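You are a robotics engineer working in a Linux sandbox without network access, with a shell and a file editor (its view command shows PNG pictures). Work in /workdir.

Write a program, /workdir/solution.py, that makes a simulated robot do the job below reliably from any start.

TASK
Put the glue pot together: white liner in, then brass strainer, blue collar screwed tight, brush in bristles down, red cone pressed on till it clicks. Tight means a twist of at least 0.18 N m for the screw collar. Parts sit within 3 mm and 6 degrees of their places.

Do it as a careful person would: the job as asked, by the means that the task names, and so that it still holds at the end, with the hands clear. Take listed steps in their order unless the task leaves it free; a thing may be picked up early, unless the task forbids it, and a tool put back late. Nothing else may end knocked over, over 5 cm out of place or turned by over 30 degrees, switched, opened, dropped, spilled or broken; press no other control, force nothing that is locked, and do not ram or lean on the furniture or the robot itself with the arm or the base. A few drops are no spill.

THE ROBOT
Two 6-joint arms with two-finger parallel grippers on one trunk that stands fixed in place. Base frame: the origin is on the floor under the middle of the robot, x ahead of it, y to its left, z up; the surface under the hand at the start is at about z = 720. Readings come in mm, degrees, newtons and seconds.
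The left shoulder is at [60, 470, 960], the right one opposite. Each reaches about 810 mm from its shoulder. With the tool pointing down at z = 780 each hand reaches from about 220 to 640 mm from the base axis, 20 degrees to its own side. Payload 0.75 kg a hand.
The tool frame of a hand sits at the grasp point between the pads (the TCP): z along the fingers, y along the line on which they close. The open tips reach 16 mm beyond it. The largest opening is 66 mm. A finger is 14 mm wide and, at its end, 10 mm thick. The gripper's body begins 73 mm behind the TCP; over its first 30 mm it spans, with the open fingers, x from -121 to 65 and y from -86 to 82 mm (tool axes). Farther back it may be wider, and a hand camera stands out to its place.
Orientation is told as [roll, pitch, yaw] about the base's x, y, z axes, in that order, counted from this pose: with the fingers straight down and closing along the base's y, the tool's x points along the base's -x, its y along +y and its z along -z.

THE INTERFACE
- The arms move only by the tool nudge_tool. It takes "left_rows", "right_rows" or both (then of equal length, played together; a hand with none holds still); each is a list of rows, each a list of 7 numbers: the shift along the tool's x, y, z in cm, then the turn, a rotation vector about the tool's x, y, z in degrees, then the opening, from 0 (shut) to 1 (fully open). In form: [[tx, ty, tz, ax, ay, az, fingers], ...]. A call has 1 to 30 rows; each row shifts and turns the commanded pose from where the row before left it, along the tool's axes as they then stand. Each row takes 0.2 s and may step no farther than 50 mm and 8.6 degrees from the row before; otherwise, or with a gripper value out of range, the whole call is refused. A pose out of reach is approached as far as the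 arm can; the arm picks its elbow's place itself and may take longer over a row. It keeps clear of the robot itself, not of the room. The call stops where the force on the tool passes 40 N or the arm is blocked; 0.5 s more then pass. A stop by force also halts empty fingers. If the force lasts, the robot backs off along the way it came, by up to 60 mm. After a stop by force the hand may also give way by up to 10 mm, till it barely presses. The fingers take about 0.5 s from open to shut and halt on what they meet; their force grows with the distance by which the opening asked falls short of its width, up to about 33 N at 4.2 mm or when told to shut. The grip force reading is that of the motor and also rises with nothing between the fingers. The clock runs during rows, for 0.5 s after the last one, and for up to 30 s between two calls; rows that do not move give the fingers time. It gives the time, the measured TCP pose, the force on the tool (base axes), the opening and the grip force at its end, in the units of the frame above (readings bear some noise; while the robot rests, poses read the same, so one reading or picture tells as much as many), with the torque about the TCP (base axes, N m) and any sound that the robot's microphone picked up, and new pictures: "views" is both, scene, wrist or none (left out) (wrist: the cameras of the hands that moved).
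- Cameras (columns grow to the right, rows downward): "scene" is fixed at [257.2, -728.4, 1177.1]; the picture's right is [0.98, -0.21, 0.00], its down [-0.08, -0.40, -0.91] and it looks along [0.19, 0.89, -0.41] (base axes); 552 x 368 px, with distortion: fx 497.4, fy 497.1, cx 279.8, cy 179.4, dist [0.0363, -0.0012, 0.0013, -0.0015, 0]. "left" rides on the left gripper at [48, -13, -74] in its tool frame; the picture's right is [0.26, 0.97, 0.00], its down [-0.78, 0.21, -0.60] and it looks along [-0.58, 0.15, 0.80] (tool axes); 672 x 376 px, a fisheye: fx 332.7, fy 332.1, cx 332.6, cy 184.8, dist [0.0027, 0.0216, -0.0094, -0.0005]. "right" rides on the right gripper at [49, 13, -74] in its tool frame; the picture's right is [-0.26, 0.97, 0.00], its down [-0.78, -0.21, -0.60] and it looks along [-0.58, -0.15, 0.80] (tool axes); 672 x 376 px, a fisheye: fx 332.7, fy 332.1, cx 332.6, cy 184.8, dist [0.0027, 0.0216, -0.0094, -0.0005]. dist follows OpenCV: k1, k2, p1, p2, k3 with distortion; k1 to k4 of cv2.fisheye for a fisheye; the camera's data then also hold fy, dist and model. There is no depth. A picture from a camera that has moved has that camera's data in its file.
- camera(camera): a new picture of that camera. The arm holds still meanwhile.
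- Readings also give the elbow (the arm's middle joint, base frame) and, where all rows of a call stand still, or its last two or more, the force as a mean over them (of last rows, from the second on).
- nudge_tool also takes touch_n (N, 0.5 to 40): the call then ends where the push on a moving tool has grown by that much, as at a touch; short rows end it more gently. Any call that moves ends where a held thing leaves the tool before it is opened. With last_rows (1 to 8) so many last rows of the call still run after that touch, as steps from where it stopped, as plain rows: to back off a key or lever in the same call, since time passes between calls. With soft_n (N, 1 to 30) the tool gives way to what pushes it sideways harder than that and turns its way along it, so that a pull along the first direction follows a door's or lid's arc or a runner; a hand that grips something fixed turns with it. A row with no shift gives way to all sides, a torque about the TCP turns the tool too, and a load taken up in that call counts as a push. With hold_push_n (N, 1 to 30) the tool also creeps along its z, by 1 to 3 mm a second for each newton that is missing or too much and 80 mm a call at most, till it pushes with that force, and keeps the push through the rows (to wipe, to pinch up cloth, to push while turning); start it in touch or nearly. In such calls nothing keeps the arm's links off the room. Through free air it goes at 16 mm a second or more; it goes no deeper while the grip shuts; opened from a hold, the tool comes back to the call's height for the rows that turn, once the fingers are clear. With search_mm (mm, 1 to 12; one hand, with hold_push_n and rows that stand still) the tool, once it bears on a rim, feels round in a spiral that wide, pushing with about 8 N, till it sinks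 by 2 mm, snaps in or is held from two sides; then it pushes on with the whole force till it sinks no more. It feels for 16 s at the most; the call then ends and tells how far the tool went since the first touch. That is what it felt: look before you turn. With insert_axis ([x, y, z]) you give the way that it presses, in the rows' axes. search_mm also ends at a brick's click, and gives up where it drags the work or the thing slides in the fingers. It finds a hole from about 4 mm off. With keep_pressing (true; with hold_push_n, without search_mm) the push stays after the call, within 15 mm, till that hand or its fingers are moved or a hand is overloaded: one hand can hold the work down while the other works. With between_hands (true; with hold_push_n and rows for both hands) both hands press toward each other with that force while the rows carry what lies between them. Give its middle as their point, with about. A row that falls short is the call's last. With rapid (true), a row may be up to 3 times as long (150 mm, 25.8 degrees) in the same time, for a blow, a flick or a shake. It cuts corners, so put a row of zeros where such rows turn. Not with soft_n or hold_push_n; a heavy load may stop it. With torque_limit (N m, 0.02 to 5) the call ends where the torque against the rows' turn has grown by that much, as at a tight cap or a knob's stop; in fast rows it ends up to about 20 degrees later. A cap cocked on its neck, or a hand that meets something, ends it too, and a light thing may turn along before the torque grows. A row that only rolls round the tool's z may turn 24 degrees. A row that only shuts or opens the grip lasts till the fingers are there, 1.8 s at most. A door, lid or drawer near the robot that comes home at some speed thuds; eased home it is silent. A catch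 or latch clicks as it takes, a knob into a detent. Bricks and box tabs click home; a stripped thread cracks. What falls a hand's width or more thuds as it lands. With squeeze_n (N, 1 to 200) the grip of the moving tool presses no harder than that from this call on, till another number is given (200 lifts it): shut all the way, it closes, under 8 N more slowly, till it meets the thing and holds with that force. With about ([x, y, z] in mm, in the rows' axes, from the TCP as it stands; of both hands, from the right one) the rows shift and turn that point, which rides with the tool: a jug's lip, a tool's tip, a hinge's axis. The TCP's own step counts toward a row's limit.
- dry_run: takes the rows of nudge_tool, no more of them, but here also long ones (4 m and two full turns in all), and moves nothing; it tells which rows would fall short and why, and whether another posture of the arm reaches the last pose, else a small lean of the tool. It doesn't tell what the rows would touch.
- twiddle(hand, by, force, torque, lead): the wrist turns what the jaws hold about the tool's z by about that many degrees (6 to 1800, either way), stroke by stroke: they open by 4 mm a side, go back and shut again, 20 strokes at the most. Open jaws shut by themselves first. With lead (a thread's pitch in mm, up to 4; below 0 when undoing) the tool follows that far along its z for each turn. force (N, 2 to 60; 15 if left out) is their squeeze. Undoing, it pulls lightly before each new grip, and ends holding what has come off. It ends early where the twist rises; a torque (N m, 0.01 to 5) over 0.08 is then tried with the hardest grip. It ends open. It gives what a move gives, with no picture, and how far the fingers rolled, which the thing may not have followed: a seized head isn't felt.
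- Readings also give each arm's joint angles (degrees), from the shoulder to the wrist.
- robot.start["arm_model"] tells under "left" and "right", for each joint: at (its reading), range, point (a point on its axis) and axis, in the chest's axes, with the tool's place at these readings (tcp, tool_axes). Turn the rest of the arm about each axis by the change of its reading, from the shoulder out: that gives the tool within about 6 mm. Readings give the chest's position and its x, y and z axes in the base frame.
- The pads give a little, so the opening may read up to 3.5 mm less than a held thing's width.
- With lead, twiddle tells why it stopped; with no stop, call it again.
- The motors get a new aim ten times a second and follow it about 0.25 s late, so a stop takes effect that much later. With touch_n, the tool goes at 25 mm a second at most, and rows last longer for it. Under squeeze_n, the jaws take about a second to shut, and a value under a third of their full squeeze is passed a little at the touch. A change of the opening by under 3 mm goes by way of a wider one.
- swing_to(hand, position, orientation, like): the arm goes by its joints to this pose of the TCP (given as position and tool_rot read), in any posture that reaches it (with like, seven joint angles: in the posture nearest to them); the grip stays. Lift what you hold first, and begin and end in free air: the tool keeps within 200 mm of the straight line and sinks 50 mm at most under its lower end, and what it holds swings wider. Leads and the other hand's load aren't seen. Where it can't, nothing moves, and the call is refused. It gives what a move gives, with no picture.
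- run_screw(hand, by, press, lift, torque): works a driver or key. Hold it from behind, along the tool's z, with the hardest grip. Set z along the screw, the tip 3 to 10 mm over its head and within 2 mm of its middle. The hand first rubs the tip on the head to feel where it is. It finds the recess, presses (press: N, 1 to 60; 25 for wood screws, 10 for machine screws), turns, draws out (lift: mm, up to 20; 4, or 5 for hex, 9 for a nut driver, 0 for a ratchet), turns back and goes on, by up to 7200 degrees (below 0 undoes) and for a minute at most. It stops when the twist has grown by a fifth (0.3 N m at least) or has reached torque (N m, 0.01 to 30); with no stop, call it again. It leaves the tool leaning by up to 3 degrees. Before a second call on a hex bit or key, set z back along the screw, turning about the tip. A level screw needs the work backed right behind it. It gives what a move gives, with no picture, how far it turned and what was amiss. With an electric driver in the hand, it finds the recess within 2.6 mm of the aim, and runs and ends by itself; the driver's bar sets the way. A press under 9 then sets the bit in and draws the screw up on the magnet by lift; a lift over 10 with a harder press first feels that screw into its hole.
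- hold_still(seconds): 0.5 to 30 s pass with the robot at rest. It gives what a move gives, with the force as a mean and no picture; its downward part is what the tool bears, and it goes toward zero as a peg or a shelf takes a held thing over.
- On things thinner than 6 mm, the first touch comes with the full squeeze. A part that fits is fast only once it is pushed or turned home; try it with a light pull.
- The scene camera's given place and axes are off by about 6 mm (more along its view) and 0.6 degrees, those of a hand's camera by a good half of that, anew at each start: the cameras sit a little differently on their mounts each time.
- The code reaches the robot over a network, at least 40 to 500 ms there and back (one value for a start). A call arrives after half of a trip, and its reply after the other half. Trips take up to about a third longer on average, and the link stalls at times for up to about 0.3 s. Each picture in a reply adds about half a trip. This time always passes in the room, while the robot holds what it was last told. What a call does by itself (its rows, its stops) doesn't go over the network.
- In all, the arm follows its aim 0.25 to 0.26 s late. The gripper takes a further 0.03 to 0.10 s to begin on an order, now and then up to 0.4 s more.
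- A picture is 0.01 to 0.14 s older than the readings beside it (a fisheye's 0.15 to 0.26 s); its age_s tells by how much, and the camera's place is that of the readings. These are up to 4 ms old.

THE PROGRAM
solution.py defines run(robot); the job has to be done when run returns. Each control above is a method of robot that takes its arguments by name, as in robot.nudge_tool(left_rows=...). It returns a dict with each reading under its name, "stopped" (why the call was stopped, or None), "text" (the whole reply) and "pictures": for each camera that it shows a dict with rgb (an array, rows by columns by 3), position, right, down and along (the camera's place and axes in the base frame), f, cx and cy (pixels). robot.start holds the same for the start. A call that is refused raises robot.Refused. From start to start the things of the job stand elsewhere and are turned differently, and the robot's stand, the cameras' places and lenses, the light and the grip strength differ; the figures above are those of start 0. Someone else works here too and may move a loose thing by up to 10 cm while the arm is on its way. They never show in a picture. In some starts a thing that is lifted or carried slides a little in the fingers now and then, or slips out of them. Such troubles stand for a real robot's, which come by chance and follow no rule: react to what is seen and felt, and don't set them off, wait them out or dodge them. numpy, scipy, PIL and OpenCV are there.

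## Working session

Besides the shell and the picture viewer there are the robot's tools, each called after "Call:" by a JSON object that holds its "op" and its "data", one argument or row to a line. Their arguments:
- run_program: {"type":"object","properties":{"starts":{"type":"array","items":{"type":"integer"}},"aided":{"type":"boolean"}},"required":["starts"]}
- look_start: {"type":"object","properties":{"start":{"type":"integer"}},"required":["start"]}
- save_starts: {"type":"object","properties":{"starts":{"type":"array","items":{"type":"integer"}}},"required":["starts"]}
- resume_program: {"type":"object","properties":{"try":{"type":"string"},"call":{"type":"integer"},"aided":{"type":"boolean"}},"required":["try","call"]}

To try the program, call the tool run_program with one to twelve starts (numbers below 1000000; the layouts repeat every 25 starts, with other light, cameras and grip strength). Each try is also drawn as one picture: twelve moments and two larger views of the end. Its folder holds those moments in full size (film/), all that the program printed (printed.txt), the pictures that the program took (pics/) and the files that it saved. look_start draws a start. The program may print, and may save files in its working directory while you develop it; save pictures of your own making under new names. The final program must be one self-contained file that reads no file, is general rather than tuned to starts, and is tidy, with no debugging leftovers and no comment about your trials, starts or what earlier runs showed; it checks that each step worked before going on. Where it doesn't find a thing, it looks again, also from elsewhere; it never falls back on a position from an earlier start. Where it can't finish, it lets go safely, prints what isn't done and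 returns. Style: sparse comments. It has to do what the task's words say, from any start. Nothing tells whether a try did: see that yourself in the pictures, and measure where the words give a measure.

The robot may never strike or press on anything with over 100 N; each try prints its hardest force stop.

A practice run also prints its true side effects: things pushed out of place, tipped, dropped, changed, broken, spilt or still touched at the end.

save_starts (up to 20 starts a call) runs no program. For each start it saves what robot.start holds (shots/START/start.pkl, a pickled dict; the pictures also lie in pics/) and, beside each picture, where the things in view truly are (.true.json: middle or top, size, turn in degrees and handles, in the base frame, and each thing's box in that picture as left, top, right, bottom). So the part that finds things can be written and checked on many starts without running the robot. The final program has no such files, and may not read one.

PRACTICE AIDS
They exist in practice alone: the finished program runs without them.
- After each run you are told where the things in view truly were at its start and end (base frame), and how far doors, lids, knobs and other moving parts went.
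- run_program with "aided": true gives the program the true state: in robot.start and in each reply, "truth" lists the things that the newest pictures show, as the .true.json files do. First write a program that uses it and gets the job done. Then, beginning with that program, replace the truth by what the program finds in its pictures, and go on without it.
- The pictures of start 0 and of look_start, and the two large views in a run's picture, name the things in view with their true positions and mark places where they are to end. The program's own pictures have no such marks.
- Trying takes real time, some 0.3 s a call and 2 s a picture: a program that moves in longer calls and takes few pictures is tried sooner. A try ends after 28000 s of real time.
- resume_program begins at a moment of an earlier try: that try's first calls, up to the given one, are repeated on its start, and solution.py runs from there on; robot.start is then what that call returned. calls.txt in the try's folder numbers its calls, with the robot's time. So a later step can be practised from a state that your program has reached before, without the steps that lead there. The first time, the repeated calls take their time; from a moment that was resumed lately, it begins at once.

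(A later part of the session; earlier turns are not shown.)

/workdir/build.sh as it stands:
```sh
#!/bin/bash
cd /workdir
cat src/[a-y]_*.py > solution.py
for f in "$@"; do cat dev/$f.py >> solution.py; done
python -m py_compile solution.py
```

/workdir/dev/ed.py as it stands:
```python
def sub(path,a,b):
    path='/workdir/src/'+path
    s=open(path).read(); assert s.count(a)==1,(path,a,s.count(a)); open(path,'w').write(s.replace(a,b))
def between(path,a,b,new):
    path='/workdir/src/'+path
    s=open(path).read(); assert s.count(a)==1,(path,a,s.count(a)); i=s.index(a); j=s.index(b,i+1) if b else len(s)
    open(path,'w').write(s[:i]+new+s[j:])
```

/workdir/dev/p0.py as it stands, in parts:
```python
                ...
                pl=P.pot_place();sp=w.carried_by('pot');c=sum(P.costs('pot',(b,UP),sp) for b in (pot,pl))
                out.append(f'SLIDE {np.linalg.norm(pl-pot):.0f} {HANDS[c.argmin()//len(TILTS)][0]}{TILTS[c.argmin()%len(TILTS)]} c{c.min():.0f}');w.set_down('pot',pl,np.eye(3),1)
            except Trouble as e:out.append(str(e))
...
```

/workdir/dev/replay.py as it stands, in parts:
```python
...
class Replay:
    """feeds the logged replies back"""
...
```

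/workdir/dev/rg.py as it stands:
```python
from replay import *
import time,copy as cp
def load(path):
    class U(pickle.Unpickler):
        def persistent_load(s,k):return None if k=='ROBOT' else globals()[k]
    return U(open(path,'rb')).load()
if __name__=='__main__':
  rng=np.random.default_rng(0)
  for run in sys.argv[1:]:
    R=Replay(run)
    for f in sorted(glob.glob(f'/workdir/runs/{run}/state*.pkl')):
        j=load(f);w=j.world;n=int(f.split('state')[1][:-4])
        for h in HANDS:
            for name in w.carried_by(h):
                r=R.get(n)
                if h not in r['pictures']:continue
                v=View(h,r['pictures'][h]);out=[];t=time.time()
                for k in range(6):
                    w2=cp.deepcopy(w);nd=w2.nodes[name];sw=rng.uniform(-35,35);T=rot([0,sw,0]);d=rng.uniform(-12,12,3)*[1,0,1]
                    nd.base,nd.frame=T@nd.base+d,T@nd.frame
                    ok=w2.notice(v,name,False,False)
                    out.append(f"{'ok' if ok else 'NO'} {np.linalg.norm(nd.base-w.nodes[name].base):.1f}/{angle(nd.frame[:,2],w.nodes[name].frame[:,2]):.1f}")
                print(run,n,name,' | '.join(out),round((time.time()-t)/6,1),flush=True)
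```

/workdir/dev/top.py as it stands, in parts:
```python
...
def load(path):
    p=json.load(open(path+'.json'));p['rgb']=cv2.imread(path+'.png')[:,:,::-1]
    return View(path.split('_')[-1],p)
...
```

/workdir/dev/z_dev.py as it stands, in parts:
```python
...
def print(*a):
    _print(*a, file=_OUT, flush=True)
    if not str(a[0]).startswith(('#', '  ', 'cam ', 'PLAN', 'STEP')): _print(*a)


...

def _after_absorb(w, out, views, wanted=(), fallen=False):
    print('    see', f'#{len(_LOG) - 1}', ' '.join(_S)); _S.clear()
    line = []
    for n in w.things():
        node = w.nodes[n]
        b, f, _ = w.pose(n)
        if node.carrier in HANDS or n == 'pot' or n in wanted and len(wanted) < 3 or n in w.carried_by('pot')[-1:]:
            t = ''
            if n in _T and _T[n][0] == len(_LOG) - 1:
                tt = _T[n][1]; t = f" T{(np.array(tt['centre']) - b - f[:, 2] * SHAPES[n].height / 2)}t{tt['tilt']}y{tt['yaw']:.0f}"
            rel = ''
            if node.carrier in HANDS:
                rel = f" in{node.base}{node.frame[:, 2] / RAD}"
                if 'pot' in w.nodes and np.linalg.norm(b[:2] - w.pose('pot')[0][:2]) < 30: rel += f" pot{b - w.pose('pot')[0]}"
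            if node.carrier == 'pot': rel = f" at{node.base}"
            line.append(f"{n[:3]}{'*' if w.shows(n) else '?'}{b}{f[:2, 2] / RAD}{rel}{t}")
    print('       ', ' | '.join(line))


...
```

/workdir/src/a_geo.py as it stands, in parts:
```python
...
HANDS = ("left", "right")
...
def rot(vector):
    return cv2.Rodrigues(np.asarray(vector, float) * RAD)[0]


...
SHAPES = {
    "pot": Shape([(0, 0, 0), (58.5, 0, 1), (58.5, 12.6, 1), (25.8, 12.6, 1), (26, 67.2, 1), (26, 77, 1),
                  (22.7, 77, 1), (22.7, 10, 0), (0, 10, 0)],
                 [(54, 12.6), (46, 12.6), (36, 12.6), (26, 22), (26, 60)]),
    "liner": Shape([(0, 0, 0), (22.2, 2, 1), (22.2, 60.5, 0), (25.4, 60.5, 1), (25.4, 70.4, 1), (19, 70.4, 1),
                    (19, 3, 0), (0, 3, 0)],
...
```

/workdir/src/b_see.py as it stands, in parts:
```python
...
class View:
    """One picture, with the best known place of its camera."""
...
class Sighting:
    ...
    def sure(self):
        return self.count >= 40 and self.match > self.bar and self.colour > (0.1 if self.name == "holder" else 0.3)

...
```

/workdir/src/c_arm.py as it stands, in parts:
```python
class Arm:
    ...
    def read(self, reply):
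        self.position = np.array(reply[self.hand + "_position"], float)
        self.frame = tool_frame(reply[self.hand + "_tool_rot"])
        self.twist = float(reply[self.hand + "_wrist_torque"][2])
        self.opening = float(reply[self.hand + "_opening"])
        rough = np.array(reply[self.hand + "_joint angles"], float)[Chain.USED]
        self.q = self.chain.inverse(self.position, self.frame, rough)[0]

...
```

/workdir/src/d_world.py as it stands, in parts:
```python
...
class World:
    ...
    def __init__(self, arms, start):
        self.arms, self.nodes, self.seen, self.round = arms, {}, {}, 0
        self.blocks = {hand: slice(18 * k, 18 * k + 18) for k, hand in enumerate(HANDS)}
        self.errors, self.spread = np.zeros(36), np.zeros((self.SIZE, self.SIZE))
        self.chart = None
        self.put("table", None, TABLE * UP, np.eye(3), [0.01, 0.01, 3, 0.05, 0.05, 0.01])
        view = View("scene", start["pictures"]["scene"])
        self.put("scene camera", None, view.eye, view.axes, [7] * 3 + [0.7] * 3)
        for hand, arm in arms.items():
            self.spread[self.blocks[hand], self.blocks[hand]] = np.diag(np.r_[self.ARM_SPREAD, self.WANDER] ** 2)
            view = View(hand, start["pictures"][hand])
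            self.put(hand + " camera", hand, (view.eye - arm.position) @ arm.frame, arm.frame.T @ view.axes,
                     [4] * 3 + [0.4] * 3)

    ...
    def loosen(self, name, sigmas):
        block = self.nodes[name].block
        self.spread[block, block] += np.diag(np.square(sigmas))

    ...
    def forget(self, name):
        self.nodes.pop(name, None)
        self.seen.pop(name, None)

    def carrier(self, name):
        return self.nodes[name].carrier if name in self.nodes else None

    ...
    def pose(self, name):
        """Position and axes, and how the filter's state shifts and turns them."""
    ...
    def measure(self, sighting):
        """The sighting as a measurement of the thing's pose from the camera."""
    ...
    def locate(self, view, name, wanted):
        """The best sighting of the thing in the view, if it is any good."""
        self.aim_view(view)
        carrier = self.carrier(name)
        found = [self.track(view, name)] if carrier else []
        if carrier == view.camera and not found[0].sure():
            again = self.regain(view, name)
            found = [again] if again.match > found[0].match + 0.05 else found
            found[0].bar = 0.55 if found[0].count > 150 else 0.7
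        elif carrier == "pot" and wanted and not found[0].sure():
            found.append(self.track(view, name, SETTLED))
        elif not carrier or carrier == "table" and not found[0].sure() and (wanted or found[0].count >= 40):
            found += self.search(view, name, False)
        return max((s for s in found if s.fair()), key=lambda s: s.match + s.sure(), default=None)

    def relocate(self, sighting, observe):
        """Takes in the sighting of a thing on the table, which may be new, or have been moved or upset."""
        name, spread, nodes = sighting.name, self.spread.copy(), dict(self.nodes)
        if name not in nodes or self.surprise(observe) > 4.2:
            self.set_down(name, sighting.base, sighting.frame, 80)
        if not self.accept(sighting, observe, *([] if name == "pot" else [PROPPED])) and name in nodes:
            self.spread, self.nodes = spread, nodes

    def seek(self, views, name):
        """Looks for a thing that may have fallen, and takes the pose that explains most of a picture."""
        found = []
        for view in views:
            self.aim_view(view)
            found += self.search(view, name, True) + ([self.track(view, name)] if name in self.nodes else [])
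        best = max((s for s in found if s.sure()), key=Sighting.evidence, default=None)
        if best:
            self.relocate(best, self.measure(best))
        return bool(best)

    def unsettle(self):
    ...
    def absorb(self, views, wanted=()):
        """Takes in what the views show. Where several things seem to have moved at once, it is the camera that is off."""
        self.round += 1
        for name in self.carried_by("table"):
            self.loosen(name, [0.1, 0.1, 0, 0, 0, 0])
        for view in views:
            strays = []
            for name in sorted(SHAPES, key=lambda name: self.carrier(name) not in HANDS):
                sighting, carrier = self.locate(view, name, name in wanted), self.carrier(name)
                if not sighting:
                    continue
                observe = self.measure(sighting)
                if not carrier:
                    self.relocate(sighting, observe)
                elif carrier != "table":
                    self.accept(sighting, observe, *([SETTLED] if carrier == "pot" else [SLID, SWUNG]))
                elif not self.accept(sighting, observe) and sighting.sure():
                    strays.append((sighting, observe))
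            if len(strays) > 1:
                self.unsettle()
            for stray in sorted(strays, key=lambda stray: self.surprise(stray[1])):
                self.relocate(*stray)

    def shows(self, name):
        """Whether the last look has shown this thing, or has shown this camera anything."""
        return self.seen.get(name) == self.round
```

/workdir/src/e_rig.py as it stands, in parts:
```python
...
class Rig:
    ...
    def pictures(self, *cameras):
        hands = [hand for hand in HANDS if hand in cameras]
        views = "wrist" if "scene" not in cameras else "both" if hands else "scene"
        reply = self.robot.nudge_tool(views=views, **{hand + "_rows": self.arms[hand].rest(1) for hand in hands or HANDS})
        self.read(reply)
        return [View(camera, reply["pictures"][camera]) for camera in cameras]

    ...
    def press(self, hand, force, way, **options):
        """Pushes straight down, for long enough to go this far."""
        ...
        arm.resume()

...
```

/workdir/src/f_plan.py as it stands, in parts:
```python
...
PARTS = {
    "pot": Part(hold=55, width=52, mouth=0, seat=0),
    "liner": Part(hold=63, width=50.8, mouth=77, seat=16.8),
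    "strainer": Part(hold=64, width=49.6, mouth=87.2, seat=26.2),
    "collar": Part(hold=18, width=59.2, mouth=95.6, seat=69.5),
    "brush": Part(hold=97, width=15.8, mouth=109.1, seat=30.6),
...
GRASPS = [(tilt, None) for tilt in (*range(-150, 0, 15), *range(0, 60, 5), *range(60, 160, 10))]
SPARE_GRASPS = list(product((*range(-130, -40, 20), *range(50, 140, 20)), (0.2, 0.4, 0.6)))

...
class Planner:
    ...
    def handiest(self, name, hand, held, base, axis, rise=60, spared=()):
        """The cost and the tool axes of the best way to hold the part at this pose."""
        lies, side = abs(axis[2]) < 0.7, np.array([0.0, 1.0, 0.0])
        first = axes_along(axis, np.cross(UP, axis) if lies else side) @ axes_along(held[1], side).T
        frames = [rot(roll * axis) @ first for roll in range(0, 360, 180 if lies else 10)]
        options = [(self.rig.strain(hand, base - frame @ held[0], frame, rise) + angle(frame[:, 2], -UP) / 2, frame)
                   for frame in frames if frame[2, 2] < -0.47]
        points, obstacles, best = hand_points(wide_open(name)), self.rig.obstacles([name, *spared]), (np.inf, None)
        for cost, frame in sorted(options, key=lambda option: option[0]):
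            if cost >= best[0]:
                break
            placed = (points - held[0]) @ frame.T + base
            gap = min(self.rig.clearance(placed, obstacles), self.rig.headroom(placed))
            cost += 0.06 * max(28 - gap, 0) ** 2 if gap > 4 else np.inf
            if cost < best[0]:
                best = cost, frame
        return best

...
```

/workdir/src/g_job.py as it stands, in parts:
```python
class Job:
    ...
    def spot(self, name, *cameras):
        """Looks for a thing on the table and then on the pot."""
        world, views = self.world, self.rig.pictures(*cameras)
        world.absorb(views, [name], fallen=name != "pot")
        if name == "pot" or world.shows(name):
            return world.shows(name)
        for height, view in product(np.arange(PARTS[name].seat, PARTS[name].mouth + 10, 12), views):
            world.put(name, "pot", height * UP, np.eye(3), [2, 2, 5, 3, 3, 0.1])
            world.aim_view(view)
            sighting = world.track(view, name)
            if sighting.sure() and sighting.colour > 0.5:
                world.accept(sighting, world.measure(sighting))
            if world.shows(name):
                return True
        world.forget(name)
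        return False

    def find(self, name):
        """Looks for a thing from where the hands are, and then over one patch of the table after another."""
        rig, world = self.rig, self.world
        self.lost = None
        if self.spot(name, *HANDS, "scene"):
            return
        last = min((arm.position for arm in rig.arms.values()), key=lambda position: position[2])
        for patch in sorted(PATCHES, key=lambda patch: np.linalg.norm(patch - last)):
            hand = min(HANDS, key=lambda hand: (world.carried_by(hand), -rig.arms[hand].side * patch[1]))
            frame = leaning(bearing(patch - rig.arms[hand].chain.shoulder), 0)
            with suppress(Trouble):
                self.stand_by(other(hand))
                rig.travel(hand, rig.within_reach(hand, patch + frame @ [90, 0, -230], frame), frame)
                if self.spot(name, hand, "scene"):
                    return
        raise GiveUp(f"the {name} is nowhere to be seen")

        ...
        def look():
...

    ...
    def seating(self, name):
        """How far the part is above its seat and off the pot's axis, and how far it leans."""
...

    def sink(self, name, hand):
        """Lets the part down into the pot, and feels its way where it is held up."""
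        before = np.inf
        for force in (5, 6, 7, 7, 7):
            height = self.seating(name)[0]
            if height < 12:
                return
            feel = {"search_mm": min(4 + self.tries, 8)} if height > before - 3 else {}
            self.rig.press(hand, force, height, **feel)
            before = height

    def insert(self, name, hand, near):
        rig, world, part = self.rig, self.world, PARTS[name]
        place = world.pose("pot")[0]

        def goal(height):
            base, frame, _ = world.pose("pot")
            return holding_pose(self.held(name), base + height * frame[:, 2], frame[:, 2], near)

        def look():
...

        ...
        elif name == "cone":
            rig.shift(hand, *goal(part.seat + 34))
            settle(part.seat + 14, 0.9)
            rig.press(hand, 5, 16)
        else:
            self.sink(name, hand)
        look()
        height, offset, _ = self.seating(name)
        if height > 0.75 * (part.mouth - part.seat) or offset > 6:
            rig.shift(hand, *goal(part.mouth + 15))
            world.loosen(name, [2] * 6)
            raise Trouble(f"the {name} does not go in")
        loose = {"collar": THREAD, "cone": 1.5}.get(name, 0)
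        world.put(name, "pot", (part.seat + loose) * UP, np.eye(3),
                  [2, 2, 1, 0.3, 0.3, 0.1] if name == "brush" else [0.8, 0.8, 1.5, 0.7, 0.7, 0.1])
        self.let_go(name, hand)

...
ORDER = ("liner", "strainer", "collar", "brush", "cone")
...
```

```bash
cd /workdir/dev; cat > /tmp/e1.py <<'EOF'
import sys; sys.path.insert(0,'/workdir/dev')
from ed import *
sub('d_world.py','''        self.chart = None
''','''        self.chart, self.upset = None, set()
''')
sub('d_world.py','''        elif not carrier or carrier == "table" and not found[0].sure() and (wanted or found[0].count >= 40):
            found += self.search(view, name, False)
''','''        elif not carrier or carrier == "table" and not found[0].sure() and (wanted or found[0].count >= 40):
            found += [] if name in self.upset else self.search(view, name, False)
''')
sub('d_world.py','''        if best:
            self.relocate(best, self.measure(best))
        return bool(best)
''','''        if best:
            self.upset.add(name)
            self.relocate(best, self.measure(best))
''')
sub('d_world.py','''            self.loosen(name, [0.1, 0.1, 0, 0, 0, 0])
        for view in views:
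''','''            self.loosen(name, [0.1, 0.1, 0, 0, 0, 0])
        for name in wanted:
            if name in self.upset and self.carrier(name) in (None, "table"):
                self.seek(views, name)
        for view in views:
''')
sub('g_job.py','''        """Looks for a thing on the table and then on the pot."""
        world, views = self.world, self.rig.pictures(*cameras)
        world.absorb(views, [name], fallen=name != "pot")
''','''        """Looks for a thing on the table and then on the pot, and for any part that it may have knocked over."""
        world, views = self.world, self.rig.look(*cameras, wanted=[name])
        for part in ORDER:
            if part != name and world.carrier(part) == "table" and not world.shows(part):
                world.seek(views, part)
''')
sub('g_job.py','''        self.lost = None
        if self.spot(name, *HANDS, "scene"):
''','''        self.lost = None
        world.upset |= {name} - {"pot"}
        if self.spot(name, *HANDS, "scene"):
''')
between('g_job.py','''        before = np.inf
        for force in (5, 6, 7, 7, 7):''','''    def insert(self''','''        before, feel, deep = np.inf, {}, 0.35 * (PARTS[name].mouth - PARTS[name].seat)
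        for force in (5, 6, 7, 7, 7):
            height = self.seating(name)[0]
            stuck = height > before - 3
            if height < 12 or (stuck and (feel or height < deep)):
                return
            before, feel = height, {"search_mm": min(4 + self.tries, 8)} if stuck else {}
            self.rig.press(hand, force, height, **feel)

''')
sub('g_job.py','or offset > 6:','or offset > 10:')
EOF
python /tmp/e1.py
sed -i "s/_wrap(Planner, 'choose'.*/_wrap(Planner, 'choose', after=lambda j, out, n, c, *a, grasps=GRASPS: print('PLAN', n, out[0], 'grasp', grasps[c.argmin() % len(grasps)], 'cost', round(c.min()), 'heading', round(bearing(-out[2][:, 0]))))/" z_dev.py
sed -i "s/def _after_absorb(w, out, views, wanted=(), fallen=False)/def _after_absorb(w, out, views, wanted=())/" z_dev.py
sed -i "s/len(TILTS)\]\[0\]}{TILTS\[c.argmin()%len(TILTS)\]}/len(GRASPS)][0]}{GRASPS[c.argmin()%len(GRASPS)][0]}/" p0.py
cat lib.py fc.py | head -60; cd ..; ./build.sh; grep -n "search_mm" runs/02[34]_*/debug.txt | head; grep -c "search=" runs/0[12]*_*/debug.txt | grep -v ":0"
```

```text
import sys,glob,pickle,types
src=''.join(open(f).read() for f in sorted(glob.glob('/workdir/src/[a-y]_*.py')))
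exec(compile(src,'core','exec'))
from truth import *
np.set_printoptions(suppress=True,precision=2,linewidth=200)
def paint(im,v,pts,col=(255,0,255),s=2):
    for p in v.pixels(pts):cv2.circle(im,(int((p[0]+.5)*s*16-8),int((p[1]+.5)*s*16-8)),12,col,-1,cv2.LINE_AA,4)
def big(v,s=2):return cv2.resize(np.clip(255*(v.image/255)**.75,0,255).astype(np.uint8)[:,:,::-1],None,fx=s,fy=s,interpolation=cv2.INTER_CUBIC)
from lib import *
import json
from top import load
def views_of(run,hand):
    fs=sorted(glob.glob(f'/workdir/runs/{run}/pics/*_{hand}.png'))[:3]
    return [load(f[:-4]) for f in fs]
def log(run):return pickle.load(open(f'/workdir/runs/{run}/log.pkl','rb'))
def setup(run,hand):
    L=log(run);st=L[0][2];vs=views_of(run,hand);arm=Arm(hand,st)
    base=(vs[0].eye-arm.position)@arm.frame;fr=arm.frame.T@vs[0].axes
    for v in vs:v.eye,v.axes=base,fr
    return vs,base,arm.opening
if __name__=='__main__':
    vs,base,op=setup(sys.argv[1],sys.argv[2]);sh=camera_shift(vs,op);print(base,sh,base+sh)
    ims=[]
    for v in vs[:2]:
        im=cv2.resize(np.clip(255*(v.image/255)**.45,0,255).astype(np.uint8)[:,:,::-1],None,fx=2,fy=2,interpolation=cv2.INTER_CUBIC)
        paint(im,v,finger_outline(op)[0]-sh);ims.append(im[100:])
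    cv2.imwrite('/tmp/o.png',np.vstack(ims))
runs/017_start0/debug.txt:1
runs/017_start2/debug.txt:1
runs/018_start20/debug.txt:9
runs/021_start8/debug.txt:1
runs/022_start11/debug.txt:1
runs/022_start24/debug.txt:1
runs/022_start6/debug.txt:14
runs/023_start6/debug.txt:1
runs/023_start8/debug.txt:1
runs/025_start2/debug.txt:8
runs/025_start5/debug.txt:20
```

```bash
cd /workdir; grep -n -B3 -A3 "search=" runs/022_start24/debug.txt runs/023_start6/debug.txt runs/023_start8/debug.txt runs/022_start11/debug.txt | cut -c1-230; cd dev; OMP_NUM_THREADS=1 timeout 500 python p0.py | cut -c1-200
```

```text
runs/022_start24/debug.txt-55-    seating liner [21.6  3.3  0.5]
runs/022_start24/debug.txt-56-#29 t104.1 nudge l n13 hold_p=6 p[463.2 -82.8 830.2] F[-2.5  3.8  8.6] Tz-0.01 op49.6/32.9 
runs/022_start24/debug.txt-57-    seating liner [19.7  3.3  0.6]
runs/022_start24/debug.txt:58:#30 t111.3 nudge l n12 hold_p=7 search=4 p[462.7 -82.1 817.3] F[  6.9 -10.9   2.3] Tz-0.01 op49.6/32.4 ['the left tool went since the first touch: [-0.3, 0.9, -12.7]', 'stopped in row 12 (left hand): 
runs/022_start24/debug.txt-59-    seating liner [6.7 2.5 1. ]
runs/022_start24/debug.txt-60-    see #31 l:lin(386,0.74,4.9) l:pot(335,0.61,2.0) l:str(50,0.88,2.1) l:con(115,0.97,2.0) l:hol(135,0.84,1.9) r:lin(53,0.92,1.3) r:pot(175,0.82,1.7) r:col(59,0.89,1.0) r:bru(63,0.76,1.8) r:con(61,0.9
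runs/022_start24/debug.txt-61-        pot*[460.7 -73.  718.9][0.  0.1] T[ 4.3 -0.   1.6]t0y-85 | lin*[461.4 -73.1 742.3][ 0.3 -0.7] in[38.5  0.1 58.6][-30.3  -0.3 -48.6] pot[ 0.6 -0.1 23.4] T[4.4 0.6 1.5]t1y102
--
runs/023_start6/debug.txt-165-    seating collar [28.1  3.8  1.8]
runs/023_start6/debug.txt-166-#76 t284.1 nudge r n15 hold_p=6 p[405.4  94.2 852.8] F[0.8 0.8 7.6] Tz0.01 op57.8/23.4 
runs/023_start6/debug.txt-167-    seating collar [28.   3.7  1.8]
runs/023_start6/debug.txt:168:#77 t290.3 nudge r n15 hold_p=7 search=4 p[404.1  94.7 834.3] F[0.6 3.1 0.8] Tz0.01 op57.7/23.4 ['the right tool went since the first touch: [-0.9, 0.6, -18.6]', 'stopped in row 15 (right hand): it sa
runs/023_start6/debug.txt-169-    seating collar [9.4 3.2 2.2]
runs/023_start6/debug.txt-170-    see #78 r:col(539,0.68,5.2) r:bru(159,0.93,0.7) r:hol(178,0.92,0.9) l:col(114,0.81,4.1) l:pot(177,0.81,1.7) l:bru(63,0.88,1.5) l:hol(90,0.83,1.7)
runs/023_start6/debug.txt-171-        pot*[400.7  90.7 723.1][ 0.6 -2.6] T[ 1.9 -0.9 -2.6]t0y-106 | str?[401.3  88.4 757.7][-0.2 -1.2] at[ 0.2 -0.7 34.6] T[  1.8  -0.7 -11.3]t0y-114 | col*[402.4  90.2 802.9][ 1.3 -5.3] in[16.   1.
--
runs/023_start8/debug.txt-150-    seating collar [24.6  1.3  0.8]
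runs/023_start8/debug.txt-151-#71 t261.5 nudge r n14 hold_p=6 p[491.9 -66.  842.6] F[ 0.1 -0.3  9.4] Tz0.02 op58.0/29.9 
runs/023_start8/debug.txt-152-    seating collar [24.5  1.3  0.9]
runs/023_start8/debug.txt:153:#72 t267.5 nudge r n14 hold_p=7 search=4 p[489.4 -67.  823.8] F[-6.4 -5.7 -2. ] Tz-0.01 op58.0/30.0 ['the right tool went since the first touch: [-2.9, -0.5, -19.0]', 'stopped in row 14 (right hand): 
runs/023_start8/debug.txt-154-    seating collar [5.4 1.6 3.2]
runs/023_start8/debug.txt-155-    see #73 r:col(648,0.68,7.1) r:pot(120,0.84,1.8) r:hol(92,0.76,2.1) l:col(60,0.72,1.7) l:pot(134,0.69,1.9) l:bru(75,0.76,2.3) l:con(25,0.96,1.6) l:hol(66,0.72,1.8)
runs/023_start8/debug.txt-156-        pot*[487.7 -75.9 720.9][ 0.7 -0. ] T[-2.2  4.9 -0.4]t0y-2 | str?[487.  -76.8 747.5][ 0.5 -0.3] at[-1.  -0.9 26.5] T[-1.3  5.  -1.2]t0y102 | col*[488.1 -74.9 796.1][-1.3 -2.1] in[ 5.8 -0.  24.7
--
runs/022_start11/debug.txt-70-    seating liner [19.9  2.7  0.3]
runs/022_start11/debug.txt-71-#35 t126.4 nudge l n12 hold_p=7 p[381.5 -78.7 830.6] F[-2.4  6.8  8.9] Tz0.02 op48.6/29.6 
runs/022_start11/debug.txt-72-    seating liner [18.6  2.7  0.3]
runs/022_start11/debug.txt:73:#36 t130.4 nudge l n12 hold_p=7 search=4 p[381.5 -78.1 824.5] F[ 0.9 -0.7  1. ] Tz0.03 op48.6/29.5 ['the left tool went since the first touch: [-0.2, 0.3, -6.2]', 'stopped in row 12 (left hand): it sa
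runs/022_start11/debug.txt-74-    seating liner [12.4  2.4  0.7]
runs/022_start11/debug.txt-75-#37 t133.0 nudge l n10 hold_p=7 p[381.9 -78.5 822.8] F[-2.2  7.4  7.9] Tz0.0 op48.6/29.7 
runs/022_start11/debug.txt-76-    see #38 l:lin(359,0.68,7.5) l:pot(325,0.79,1.6) l:str(46,0.92,1.5) l:col(25,0.94,1.3) l:con(65,0.99,1.1) l:hol(197,0.89,1.8) r:lin(70,0.82,2.8) r:pot(188,0.68,1.8) r:str(55,0.67,1.5) r:col(156,0.8
0 lin l35 c26 | str l35 c26 | col r0 c3 | bru r15 c8 | con r0 c6 8.2
1 lin l0 c0 | str l0 c0 | col r15 c8 | bru r10 c14 | con r5 c13 9.9
2 lin l0 c0 | str l0 c0 | col r25 c21 | bru r30 c25 | con r30 c22 7.4
3 lin l5 c3 | str l0 c2 | col l10 c5 | bru l30 c17 | con r30 c25 9.4
4 lin l5 c10 | str l15 c8 | col r20 c20 | bru r30 c22 | con r35 c18 6.2
5 lin l0 c10 | str l40 c27 | col l0 c8 | bru l30 c15 | con l10 c7 8.1
6 lin l0 c0 | str l0 c0 | col l25 c15 | bru l30 c18 | con r25 c22 6.5
7 lin l0 c0 | str l5 c3 | col l30 c21 | bru l40 c26 | con l5 c3 7.8
8 lin l35 c26 | str l40 c25 | col r5 c10 | bru l40 c28 | con r40 c26 5.8
9 lin l25 c13 | str l15 c12 | SLIDE 25 l10 c16 | col r35 c25 | bru l10 c12 | con r35 c26 6.5
10 lin l0 c4 | str l5 c3 | col r15 c18 | bru r25 c20 | con r20 c19 7.8
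11 lin l20 c17 | str l20 c18 | col r0 c0 | bru r5 c3 | con r0 c0 7.4
12 lin l15 c17 | str l15 c18 | SLIDE 40 r10 c20 | col r0 c10 | bru r35 c21 | con r15 c8 6.1
13 lin l10 c12 | str l20 c10 | SLIDE 15 l10 c17 | col r25 c21 | bru l10 c13 | con r30 c22 7.1
14 lin l0 c0 | str l0 c0 | col r15 c16 | bru l0 c0 | con r20 c17 8.5
15 lin l25 c13 | str l15 c17 | SLIDE 20 r10 c15 | col r0 c10 | bru r10 c13 | con r15 c8 8.3
16 lin l5 c13 | str r30 c23 | SLIDE 15 l10 c15 | col l20 c10 | bru l20 c10 | con r30 c22 7.4
17 lin l5 c3 | str l0 c3 | col r15 c16 | bru r20 c20 | con r20 c16 9.0
18 lin l55 c58 | str r15 c14 | SLIDE 35 r10 c19 | col l0 RELAY [375.  -5. 720.] | bru r20 c10 | con r10 c9 24.9
19 lin l35 c24 | str l35 c25 | SLIDE 25 r10 c17 | col r0 c10 | bru r30 c16 | con r15 c8 6.2
20 lin l0 c0 | str l0 c0 | col l0 c0 | bru l15 c8 | con l25 c16 8.2
21 lin l0 c10 | str l5 c9 | col r15 c14 | bru r20 c18 | con l15 c8 7.4
22 lin l0 c0 | str l0 c0 | col r15 c15 | bru l5 c3 | con l0 c0 8.1
23 lin r20 c11 | str r15 c8 | col r0 c0 | bru r0 c0 | con r0 c0 7.8
24 lin l30 c24 | str l30 c25 | col r20 c10 | bru l35 c26 | con r10 c7 6.1
```

```bash
cd /workdir/dev; cat > /tmp/e2.py <<'EOF'
import sys; sys.path.insert(0,'/workdir/dev')
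from ed import *
sub('g_job.py','before, feel, deep = np.inf, {}, 0.35 * (PARTS[name].mouth - PARTS[name].seat)','before, feel = np.inf, {}')
sub('g_job.py','if height < 12 or (stuck and (feel or height < deep)):','if height < 14 or (stuck and feel):')
EOF
python /tmp/e2.py
cat > sk.py <<'EOF'
# sk.py RUN STATE CALL NAME: seeks a part in the pictures of a call
from dr import *
def show(run,call,name):
    st=max(int(f.split('state')[1][:-4]) for f in glob.glob(f'/workdir/runs/{run}/state*.pkl') if int(f.split('state')[1][:-4])<call)
    R=Replay(run);j=load(f'/workdir/runs/{run}/state{st}.pkl');w=j.world;w.upset=set()
    for n in range(st+1,call+1):
        r=R.get(n);j.rig.read(r);vs=[View(c,p) for c,p in r['pictures'].items()]
    w.forget(name);w.upset.add(name);t=time.time()
    w.absorb(vs,[name])
    T=[t_ for t_ in r.get('truth',[]) if name in t_['name']]
    if name in w.nodes:
        b,f,_=w.pose(name);print(run,call,name,[v.camera for v in vs],'centre',b+f[:,2]*SHAPES[name].height/2,'axis',f[:,2],w.shows(name),round(time.time()-t,1),[(x['centre'],x['tilt']) for x in T])
    else:print(run,call,name,'not found',[(x['centre'],x['tilt']) for x in T])
if __name__=='__main__':
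    for a in sys.argv[1:]:
        run,call,name=a.split(':');show(run,int(call),name)
EOF
cd ..; grep -n -A1 "STEP find" runs/025_*/debug.txt | cut -c1-150
```

```text
runs/025_start13/debug.txt:50:STEP find liner
runs/025_start13/debug.txt-51-    see #27 l:pot(273,0.88,1.0) l:lin(128,0.77,1.9) l:str(146,0.86,1.3) l:col(32,1.00,1.5) l:hol(133,0.91,1.0) r:pot(198
--
runs/025_start2/debug.txt:56:STEP find liner
runs/025_start2/debug.txt-57-    see #29 l:pot(272,0.88,1.0) l:lin(188,0.79,5.1) l:str(72,0.88,3.3) l:bru(78,0.91,2.7) l:con(30,0.92,0.6) l:hol(136,0.
--
runs/025_start2/debug.txt:139:STEP find strainer
runs/025_start2/debug.txt-140-    see #68 l:str(137,0.88,3.4) r:pot(151,0.78,1.3) r:lin(67,0.88,1.0) r:col(133,0.90,0.9) r:bru(75,0.78,2.6) r:con(46,1
--
runs/025_start2/debug.txt:285:STEP find collar
runs/025_start2/debug.txt-286-    see #137 l:pot(190,0.84,1.1) l:lin(42,0.87,3.0) l:str(65,0.80,1.7) l:col(56,0.88,2.2) l:bru(64,0.82,3.4) l:con(32,0.
--
runs/025_start2/debug.txt:484:STEP find brush
runs/025_start2/debug.txt-485-    see #244 l:pot(152,0.81,0.7) l:col(137,0.95,1.5) l:bru(64,0.91,3.3) l:con(30,0.98,1.4) l:hol(95,0.86,2.0) r:hol(29,0
--
runs/025_start2/debug.txt:569:STEP find cone
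runs/025_start2/debug.txt-570-    see #283 l:pot(152,0.83,0.9) l:col(102,0.86,1.9) l:bru(51,0.96,1.3) l:hol(95,0.85,0.9) r:pot(156,0.73,1.5) r:col(41,
--
runs/025_start22/debug.txt:50:STEP find liner
runs/025_start22/debug.txt-51-    see #27 l:pot(235,0.85,1.5) l:lin(153,0.80,2.0) l:str(160,0.89,2.1) l:con(67,0.97,2.4) l:hol(142,0.87,0.9) r:pot(203
--
runs/025_start5/debug.txt:50:STEP find liner
runs/025_start5/debug.txt-51-    see #27 l:pot(410,0.72,0.9) l:lin(140,0.98,1.8) l:str(63,0.93,5.2) r:pot(160,0.80,1.1) r:lin(89,0.88,1.3) r:str(132,0
--
runs/025_start5/debug.txt:130:STEP find strainer
runs/025_start5/debug.txt-131-    see #63 r:pot(124,0.85,0.8) r:lin(63,0.83,0.9) r:str(103,0.83,2.8) r:col(48,0.87,1.0) r:bru(72,0.85,1.8) r:hol(80,0.
--
runs/025_start5/debug.txt:248:STEP find collar
runs/025_start5/debug.txt-249-    see #121 l:pot(317,0.86,2.1) l:lin(73,0.96,1.8) l:str(147,0.95,1.1) l:col(106,0.99,8.6) l:bru(135,0.86,2.0) l:con(73
```

```bash
cd /workdir/dev; export OMP_NUM_THREADS=1; python sk.py 025_start13:27:liner 025_start2:29:liner 025_start2:68:strainer 025_start2:137:collar 025_start2:244:brush > /tmp/k1 2>&1 & python sk.py 025_start2:283:cone 025_start22:27:liner 025_start5:27:liner 025_start5:63:strainer 025_start5:121:collar; wait; cat /tmp/k1
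```

```text
025_start2 283 cone ['scene', 'right', 'left'] centre [456.5  -12.9  745.55] axis [0. 0. 1.] True 8.9 [([454.0, -14.0, 748.0], 0)]
025_start22 27 liner ['scene', 'right', 'left'] centre [385.77 190.33 744.42] axis [ 0.19 -0.98  0.06] True 12.0 [([382.0, 192.0, 744.0], 87)]
025_start5 27 liner ['scene', 'right', 'left'] centre [421.19 134.64 754.87] axis [-0. -0.  1.] True 8.3 [([416.0, 135.0, 755.0], 0)]
025_start5 63 strainer ['scene', 'right', 'left'] centre [ 385.59 -130.24  742.2 ] axis [0.51 0.85 0.16] True 7.1 [([381.0, -128.0, 742.0], 84)]
025_start5 121 collar ['scene', 'right', 'left'] centre [352.35  35.99 740.18] axis [-0.  0.  1.] True 9.0 [([347.0, 37.0, 740.0], 0)]
025_start13 27 liner ['scene', 'right', 'left'] centre [541.76 132.73 743.51] axis [ 0.09 -0.99  0.05] True 11.6 [([547.0, 130.0, 743.0], 87)]
025_start2 29 liner ['scene', 'right', 'left'] centre [407.81 204.84 744.65] axis [ 0.9  -0.43  0.05] True 10.3 [([407.0, 204.0, 744.0], 87)]
025_start2 68 strainer ['scene', 'right', 'left'] centre [511.29 261.65 744.42] axis [-0.79  0.61  0.12] True 9.1 [([509.0, 264.0, 742.0], 84)]
025_start2 137 collar ['scene', 'right', 'left'] centre [ 404.42 -191.15  738.8 ] axis [-0. -0. -1.] True 5.4 [([403.0, -190.0, 740.0], 180)]
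025_start2 244 brush ['scene', 'right', 'left'] centre [538.45 -66.79 774.13] axis [0. 0. 1.] True 6.0 [([536.0, -68.0, 777.0], 0), ([542.0, 90.0, 749.0], 0)]
```

```bash
cd /workdir/dev; export OMP_NUM_THREADS=1; cat > /tmp/e3.py <<'EOF'
import sys; sys.path.insert(0,'/workdir/dev')
from ed import *
sub('f_plan.py','frames = [rot(roll * axis) @ first for roll in range(0, 360, 180 if lies else 10)]','frames = [rot(roll * axis) @ first for roll in (LYING_ROLLS if lies else range(0, 360, 10))]')
sub('f_plan.py','''SPARE_GRASPS = list(''','''LYING_ROLLS = [half + lean for half in (0, 180) for lean in (-20, -10, 0, 10, 20)]
SPARE_GRASPS = list(''')
EOF
python /tmp/e3.py; ls ../runs | grep 024; (time python mc.py 024_start10 024_start15 024_start17 024_start19 > /tmp/s3) 2>&1 | grep real & (time python mc.py 024_start21 024_start22 024_start23 > /tmp/s4) 2>&1 | grep real; wait; cat /tmp/s3 /tmp/s4 | sed "s/.*, '//; s/')//" | awk '{n=$NF; $NF=""; c[$0]+=n} END{for(k in c) print k, c[k]}'; cat /tmp/s1 /tmp/s2 | sed "s/.*, '//; s/')//" | awk '{n=$NF; $NF=""; c[$0]+=n} END{for(k in c) print "old", k, c[k]}'
```

```text
024_start10
024_start15
024_start17
024_start19
024_start21
024_start22
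024_start23
real	1m23.154s
real	1m36.812s
none reach  9
none part  5
none many  7
none part part  1
spare  10
none pot  8
std  177
old none reach  26
old none part  10
old none many  13
old spare  13
old none pot  14
old std  171
```

```bash
cd /workdir; ./build.sh z_dev z_drop; tail -3 solution.py; cp -r src bak/src_026
```

```text
SEED, SHARE, DROPS = 0, (0.08, 0.75), ORDER
```

Call:
{"op": "run_program", "data": {
  "starts": [5,13,22,7],
  "aided": true
}}

```text
start 5: the program ran to its end; ended at 552 s after 91 calls; force stops 0; side effects: none; picture: runs/026_start5/film.png
truly, at the start (base frame, mm): glue pot middle [508.0, 117.0, 759.0], turned 162.0 degrees; liner middle [341.0, 175.0, 755.0], turned -153.0 degrees; strainer middle [356.0, -169.0, 755.0], turned 49.0 degrees; pot brush middle [429.0, -87.0, 777.0], turned -6.0 degrees; screw collar middle [341.0, 34.0, 740.0], turned 172.0 degrees; cone cap middle [317.0, -47.0, 748.0], turned 164.0 degrees; gluer switch middle [582.0, 255.0, 831.0], turned to -45.0 degrees (shut -45.0, open 45.0); brush holder middle [492.0, -10.0, 749.0], turned -90.0 degrees; belt switch middle [582.0, 312.0, 831.0], turned to -45.0 degrees (shut -45.0, open 45.0); belt speed dial middle [582.0, 369.0, 831.0], turned to -45.0 degrees (shut -45.0, open 45.0); heater switch middle [582.0, 426.0, 831.0], turned to -45.0 degrees (shut -45.0, open 45.0); temperature dial middle [582.0, 483.0, 831.0], turned to 0.0 degrees (shut -45.0, open 45.0)
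truly, at the end (base frame, mm): glue pot middle [508.0, 117.0, 759.0], turned 162.0 degrees; liner middle [509.0, 116.0, 773.0], turned 168.0 degrees; strainer middle [384.0, -289.0, 755.0], turned -21.0 degrees; pot brush middle [429.0, -87.0, 777.0], turned -6.0 degrees; screw collar middle [341.0, 34.0, 740.0], turned 172.0 degrees; cone cap middle [317.0, -47.0, 748.0], turned 164.0 degrees; heater switch middle [582.0, 426.0, 831.0], turned to -45.0 degrees (shut -45.0, open 45.0); belt speed dial middle [582.0, 369.0, 831.0], turned to -45.0 degrees (shut -45.0, open 45.0); temperature dial middle [582.0, 483.0, 831.0], turned to 0.0 degrees (shut -45.0, open 45.0); belt switch middle [582.0, 312.0, 831.0], turned to -45.0 degrees (shut -45.0, open 45.0); gluer switch middle [582.0, 255.0, 831.0], turned to -45.0 degrees (shut -45.0, open 45.0)
truly, parts that move: gluer switch turns from -45 (shut) to 45 (open) degrees: -45 at the start, -45 to -45 on the way, -45 at the end; belt switch turns from -45 (shut) to 45 (open) degrees: -45 at the start, -45 to -45 on the way, -45 at the end; belt speed dial turns from -45 (shut) to 45 (open) degrees: -45 at the start, -45 to -45 on the way, -45 at the end; heater switch turns from -45 (shut) to 45 (open) degrees: -45 at the start, -45 to -45 on the way, -45 at the end; temperature dial turns from -45 (shut) to 45 (open) degrees: 0 at the start, 0 to 0 on the way, 0 at the end
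DROP liner at [433.2 130.6 854.2]
With the liner: dropped on purpose.
With the liner: the liner has moved.
With the liner: the liner has moved.
DROP strainer at [ 358.6 -170.4  872.2]
With the strainer: dropped on purpose.
With the strainer: the strainer has moved.
With the strainer: out of reach.
With the strainer: out of reach.
With the strainer: out of reach.
With the strainer: out of reach.
With the strainer: out of reach.
With the strainer: out of reach.
With the strainer: out of reach.
Giving up: the strainer does not get into its place.
Not done: strainer, collar, brush, cone.
real 949 cpu 448 calls 91

start 13: the program ran to its end; ended at 124 s after 28 calls; force stops 0; side effects: none; picture: runs/026_start13/film.png
truly, at the start (base frame, mm): glue pot middle [476.0, 47.0, 759.0], turned -94.0 degrees; liner middle [436.0, 242.0, 755.0], turned -155.0 degrees; strainer middle [584.0, 164.0, 755.0], turned -106.0 degrees; pot brush middle [472.0, 155.0, 777.0], turned 0.0 degrees; screw collar middle [431.0, -171.0, 740.0], turned -91.0 degrees; cone cap middle [586.0, -199.0, 748.0], turned -96.0 degrees; brush holder middle [592.0, 40.0, 749.0], turned -90.0 degrees; gluer switch middle [682.0, 305.0, 831.0], turned to -45.0 degrees (shut -45.0, open 45.0); belt switch middle [682.0, 362.0, 831.0], turned to -45.0 degrees (shut -45.0, open 45.0); belt speed dial middle [682.0, 419.0, 831.0], turned to -45.0 degrees (shut -45.0, open 45.0)
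truly, at the end (base frame, mm): glue pot middle [476.0, 47.0, 759.0], turned -94.0 degrees; liner middle [545.0, 149.0, 744.0], turned 4.0 degrees; strainer middle [584.0, 164.0, 755.0], turned -106.0 degrees; pot brush middle [526.0, 351.0, 734.0], turned 163.0 degrees; screw collar middle [431.0, -171.0, 740.0], turned -91.0 degrees; cone cap middle [586.0, -199.0, 748.0], turned -96.0 degrees; belt switch middle [682.0, 362.0, 831.0], turned to -45.0 degrees (shut -45.0, open 45.0); belt speed dial middle [682.0, 419.0, 831.0], turned to -45.0 degrees (shut -45.0, open 45.0); gluer switch middle [682.0, 305.0, 831.0], turned to -45.0 degrees (shut -45.0, open 45.0); heater switch middle [682.0, 476.0, 831.0], turned to -45.0 degrees (shut -45.0, open 45.0); temperature dial middle [682.0, 533.0, 831.0], turned to 0.0 degrees (shut -45.0, open 45.0)
truly, parts that move: gluer switch turns from -45 (shut) to 45 (open) degrees: -45 at the start, -45 to -45 on the way, -45 at the end; belt switch turns from -45 (shut) to 45 (open) degrees: -45 at the start, -45 to -45 on the way, -45 at the end; belt speed dial turns from -45 (shut) to 45 (open) degrees: -45 at the start, -45 to -45 on the way, -45 at the end; heater switch turns from -45 (shut) to 45 (open) degrees: -45 at the start, -45 to -45 on the way, -45 at the end; temperature dial turns from -45 (shut) to 45 (open) degrees: 0 at the start, 0 to 0 on the way, 0 at the end
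DROP liner at [470.3 163.5 875.6]
With the liner: dropped on purpose.
With the liner: no hand can bring the liner to the pot.
With the liner: no hand can bring the liner to the pot.
With the liner: no hand can bring the liner to the pot.
With the liner: no hand can bring the liner to the pot.
With the liner: no hand can bring the liner to the pot.
With the liner: no hand can bring the liner to the pot.
With the liner: no hand can bring the liner to the pot.
With the liner: no hand can bring the liner to the pot.
Giving up: the liner does not get into its place.
Not done: liner, strainer, collar, brush, cone.
real 177 cpu 55 calls 28

start 22: the program ran to its end; ended at 179 s after 38 calls; force stops 0; side effects: gp liner is still touched; picture: runs/026_start22/film.png
truly, at the start (base frame, mm): glue pot middle [383.0, 62.0, 759.0], turned -87.0 degrees; liner middle [341.0, 206.0, 755.0], turned -20.0 degrees; strainer middle [469.0, 296.0, 755.0], turned -73.0 degrees; pot brush middle [307.0, -46.0, 777.0], turned -176.0 degrees; screw collar middle [375.0, -101.0, 740.0], turned 179.0 degrees; cone cap middle [430.0, 178.0, 748.0], turned 120.0 degrees; gluer switch middle [582.0, 355.0, 831.0], turned to -45.0 degrees (shut -45.0, open 45.0); belt switch middle [582.0, 412.0, 831.0], turned to -45.0 degrees (shut -45.0, open 45.0); belt speed dial middle [582.0, 469.0, 831.0], turned to -45.0 degrees (shut -45.0, open 45.0); heater switch middle [582.0, 526.0, 831.0], turned to -45.0 degrees (shut -45.0, open 45.0); brush holder middle [492.0, 90.0, 749.0], turned -90.0 degrees; temperature dial middle [582.0, 583.0, 831.0], turned to 0.0 degrees (shut -45.0, open 45.0)
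truly, at the end (base frame, mm): glue pot middle [383.0, 62.0, 759.0], turned -87.0 degrees; liner middle [391.0, 164.0, 800.0], turned -137.0 degrees; strainer middle [469.0, 296.0, 755.0], turned -73.0 degrees; pot brush middle [307.0, -46.0, 777.0], turned -176.0 degrees; screw collar middle [375.0, -101.0, 740.0], turned 179.0 degrees; cone cap middle [441.0, 177.0, 748.0], turned 132.0 degrees; brush holder middle [492.0, 90.0, 749.0], turned -90.0 degrees; gluer switch middle [582.0, 355.0, 831.0], turned to -45.0 degrees (shut -45.0, open 45.0); belt switch middle [582.0, 412.0, 831.0], turned to -45.0 degrees (shut -45.0, open 45.0); belt speed dial middle [582.0, 469.0, 831.0], turned to -45.0 degrees (shut -45.0, open 45.0); heater switch middle [582.0, 526.0, 831.0], turned to -45.0 degrees (shut -45.0, open 45.0); temperature dial middle [582.0, 583.0, 831.0], turned to 0.0 degrees (shut -45.0, open 45.0)
truly, parts that move: gluer switch turns from -45 (shut) to 45 (open) degrees: -45 at the start, -45 to -45 on the way, -45 at the end; belt switch turns from -45 (shut) to 45 (open) degrees: -45 at the start, -45 to -45 on the way, -45 at the end; belt speed dial turns from -45 (shut) to 45 (open) degrees: -45 at the start, -45 to -45 on the way, -45 at the end; heater switch turns from -45 (shut) to 45 (open) degrees: -45 at the start, -45 to -45 on the way, -45 at the end; temperature dial turns from -45 (shut) to 45 (open) degrees: 0 at the start, 0 to 0 on the way, 0 at the end
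DROP liner at [343.1 202.6 846.6]
With the liner: dropped on purpose.
With the liner: there is no place for the liner on its way.
With the liner: there is no place for the liner on its way.
With the liner: there is no place for the liner on its way.
With the liner: there is no place for the liner on its way.
With the liner: there is no place for the liner on its way.
With the liner: there is no place for the liner on its way.
With the liner: there is no place for the liner on its way.
With the liner: there is no place for the liner on its way.
Giving up: the liner does not get into its place.
The left hand is not clear: there is no place for the liner on its way.
Not done: liner, strainer, collar, brush, cone.
real 498 cpu 312 calls 38

start 7: the program ran to its end; ended at 1275 s after 306 calls; force stops 0; side effects: none; picture: runs/026_start7/film.png
truly, at the start (base frame, mm): glue pot middle [420.0, 196.0, 759.0], turned -17.0 degrees; liner middle [550.0, 284.0, 755.0], turned 135.0 degrees; strainer middle [471.0, 42.0, 755.0], turned -49.0 degrees; pot brush middle [534.0, -60.0, 777.0], turned 150.0 degrees; screw collar middle [402.0, -106.0, 740.0], turned 15.0 degrees; cone cap middle [391.0, 2.0, 748.0], turned 55.0 degrees; gluer switch middle [632.0, 405.0, 831.0], turned to -45.0 degrees (shut -45.0, open 45.0); belt switch middle [632.0, 462.0, 831.0], turned to -45.0 degrees (shut -45.0, open 45.0); brush holder middle [542.0, 140.0, 749.0], turned -90.0 degrees; belt speed dial middle [632.0, 519.0, 831.0], turned to -45.0 degrees (shut -45.0, open 45.0)
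truly, at the end (base frame, mm): glue pot middle [421.0, 195.0, 759.0], turned -17.0 degrees; screw collar middle [421.0, 195.0, 810.0], turned -164.0 degrees; cone cap middle [421.0, 195.0, 849.0], turned 63.0 degrees; belt speed dial middle [632.0, 519.0, 831.0], turned to -45.0 degrees (shut -45.0, open 45.0); belt switch middle [632.0, 462.0, 831.0], turned to -45.0 degrees (shut -45.0, open 45.0); gluer switch middle [632.0, 405.0, 831.0], turned to -45.0 degrees (shut -45.0, open 45.0); temperature dial middle [632.0, 633.0, 831.0], turned to 0.0 degrees (shut -45.0, open 45.0)
truly, parts that move: gluer switch turns from -45 (shut) to 45 (open) degrees: -45 at the start, -45 to -45 on the way, -45 at the end; belt switch turns from -45 (shut) to 45 (open) degrees: -45 at the start, -45 to -45 on the way, -45 at the end; belt speed dial turns from -45 (shut) to 45 (open) degrees: -45 at the start, -45 to -45 on the way, -45 at the end; heater switch turns from -45 (shut) to 45 (open) degrees: -45 at the start, -45 to -45 on the way, -45 at the end; temperature dial turns from -45 (shut) to 45 (open) degrees: 0 at the start, 0 to 0 on the way, 0 at the end
DROP liner at [542.8 287.3 827.2]
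With the liner: dropped on purpose.
DROP strainer at [464.8  41.9 849.2]
With the strainer: dropped on purpose.
DROP collar at [420.5 -27.6 868.6]
With the collar: dropped on purpose.
DROP brush at [528.9 -66.6 814.1]
With the brush: dropped on purpose.
With the brush: out of reach.
With the brush: out of reach.
With the brush: out of reach.
DROP cone at [384.   10.9 926.7]
With the cone: dropped on purpose.
The glue pot is put together.
real 1644 cpu 573 calls 306
```

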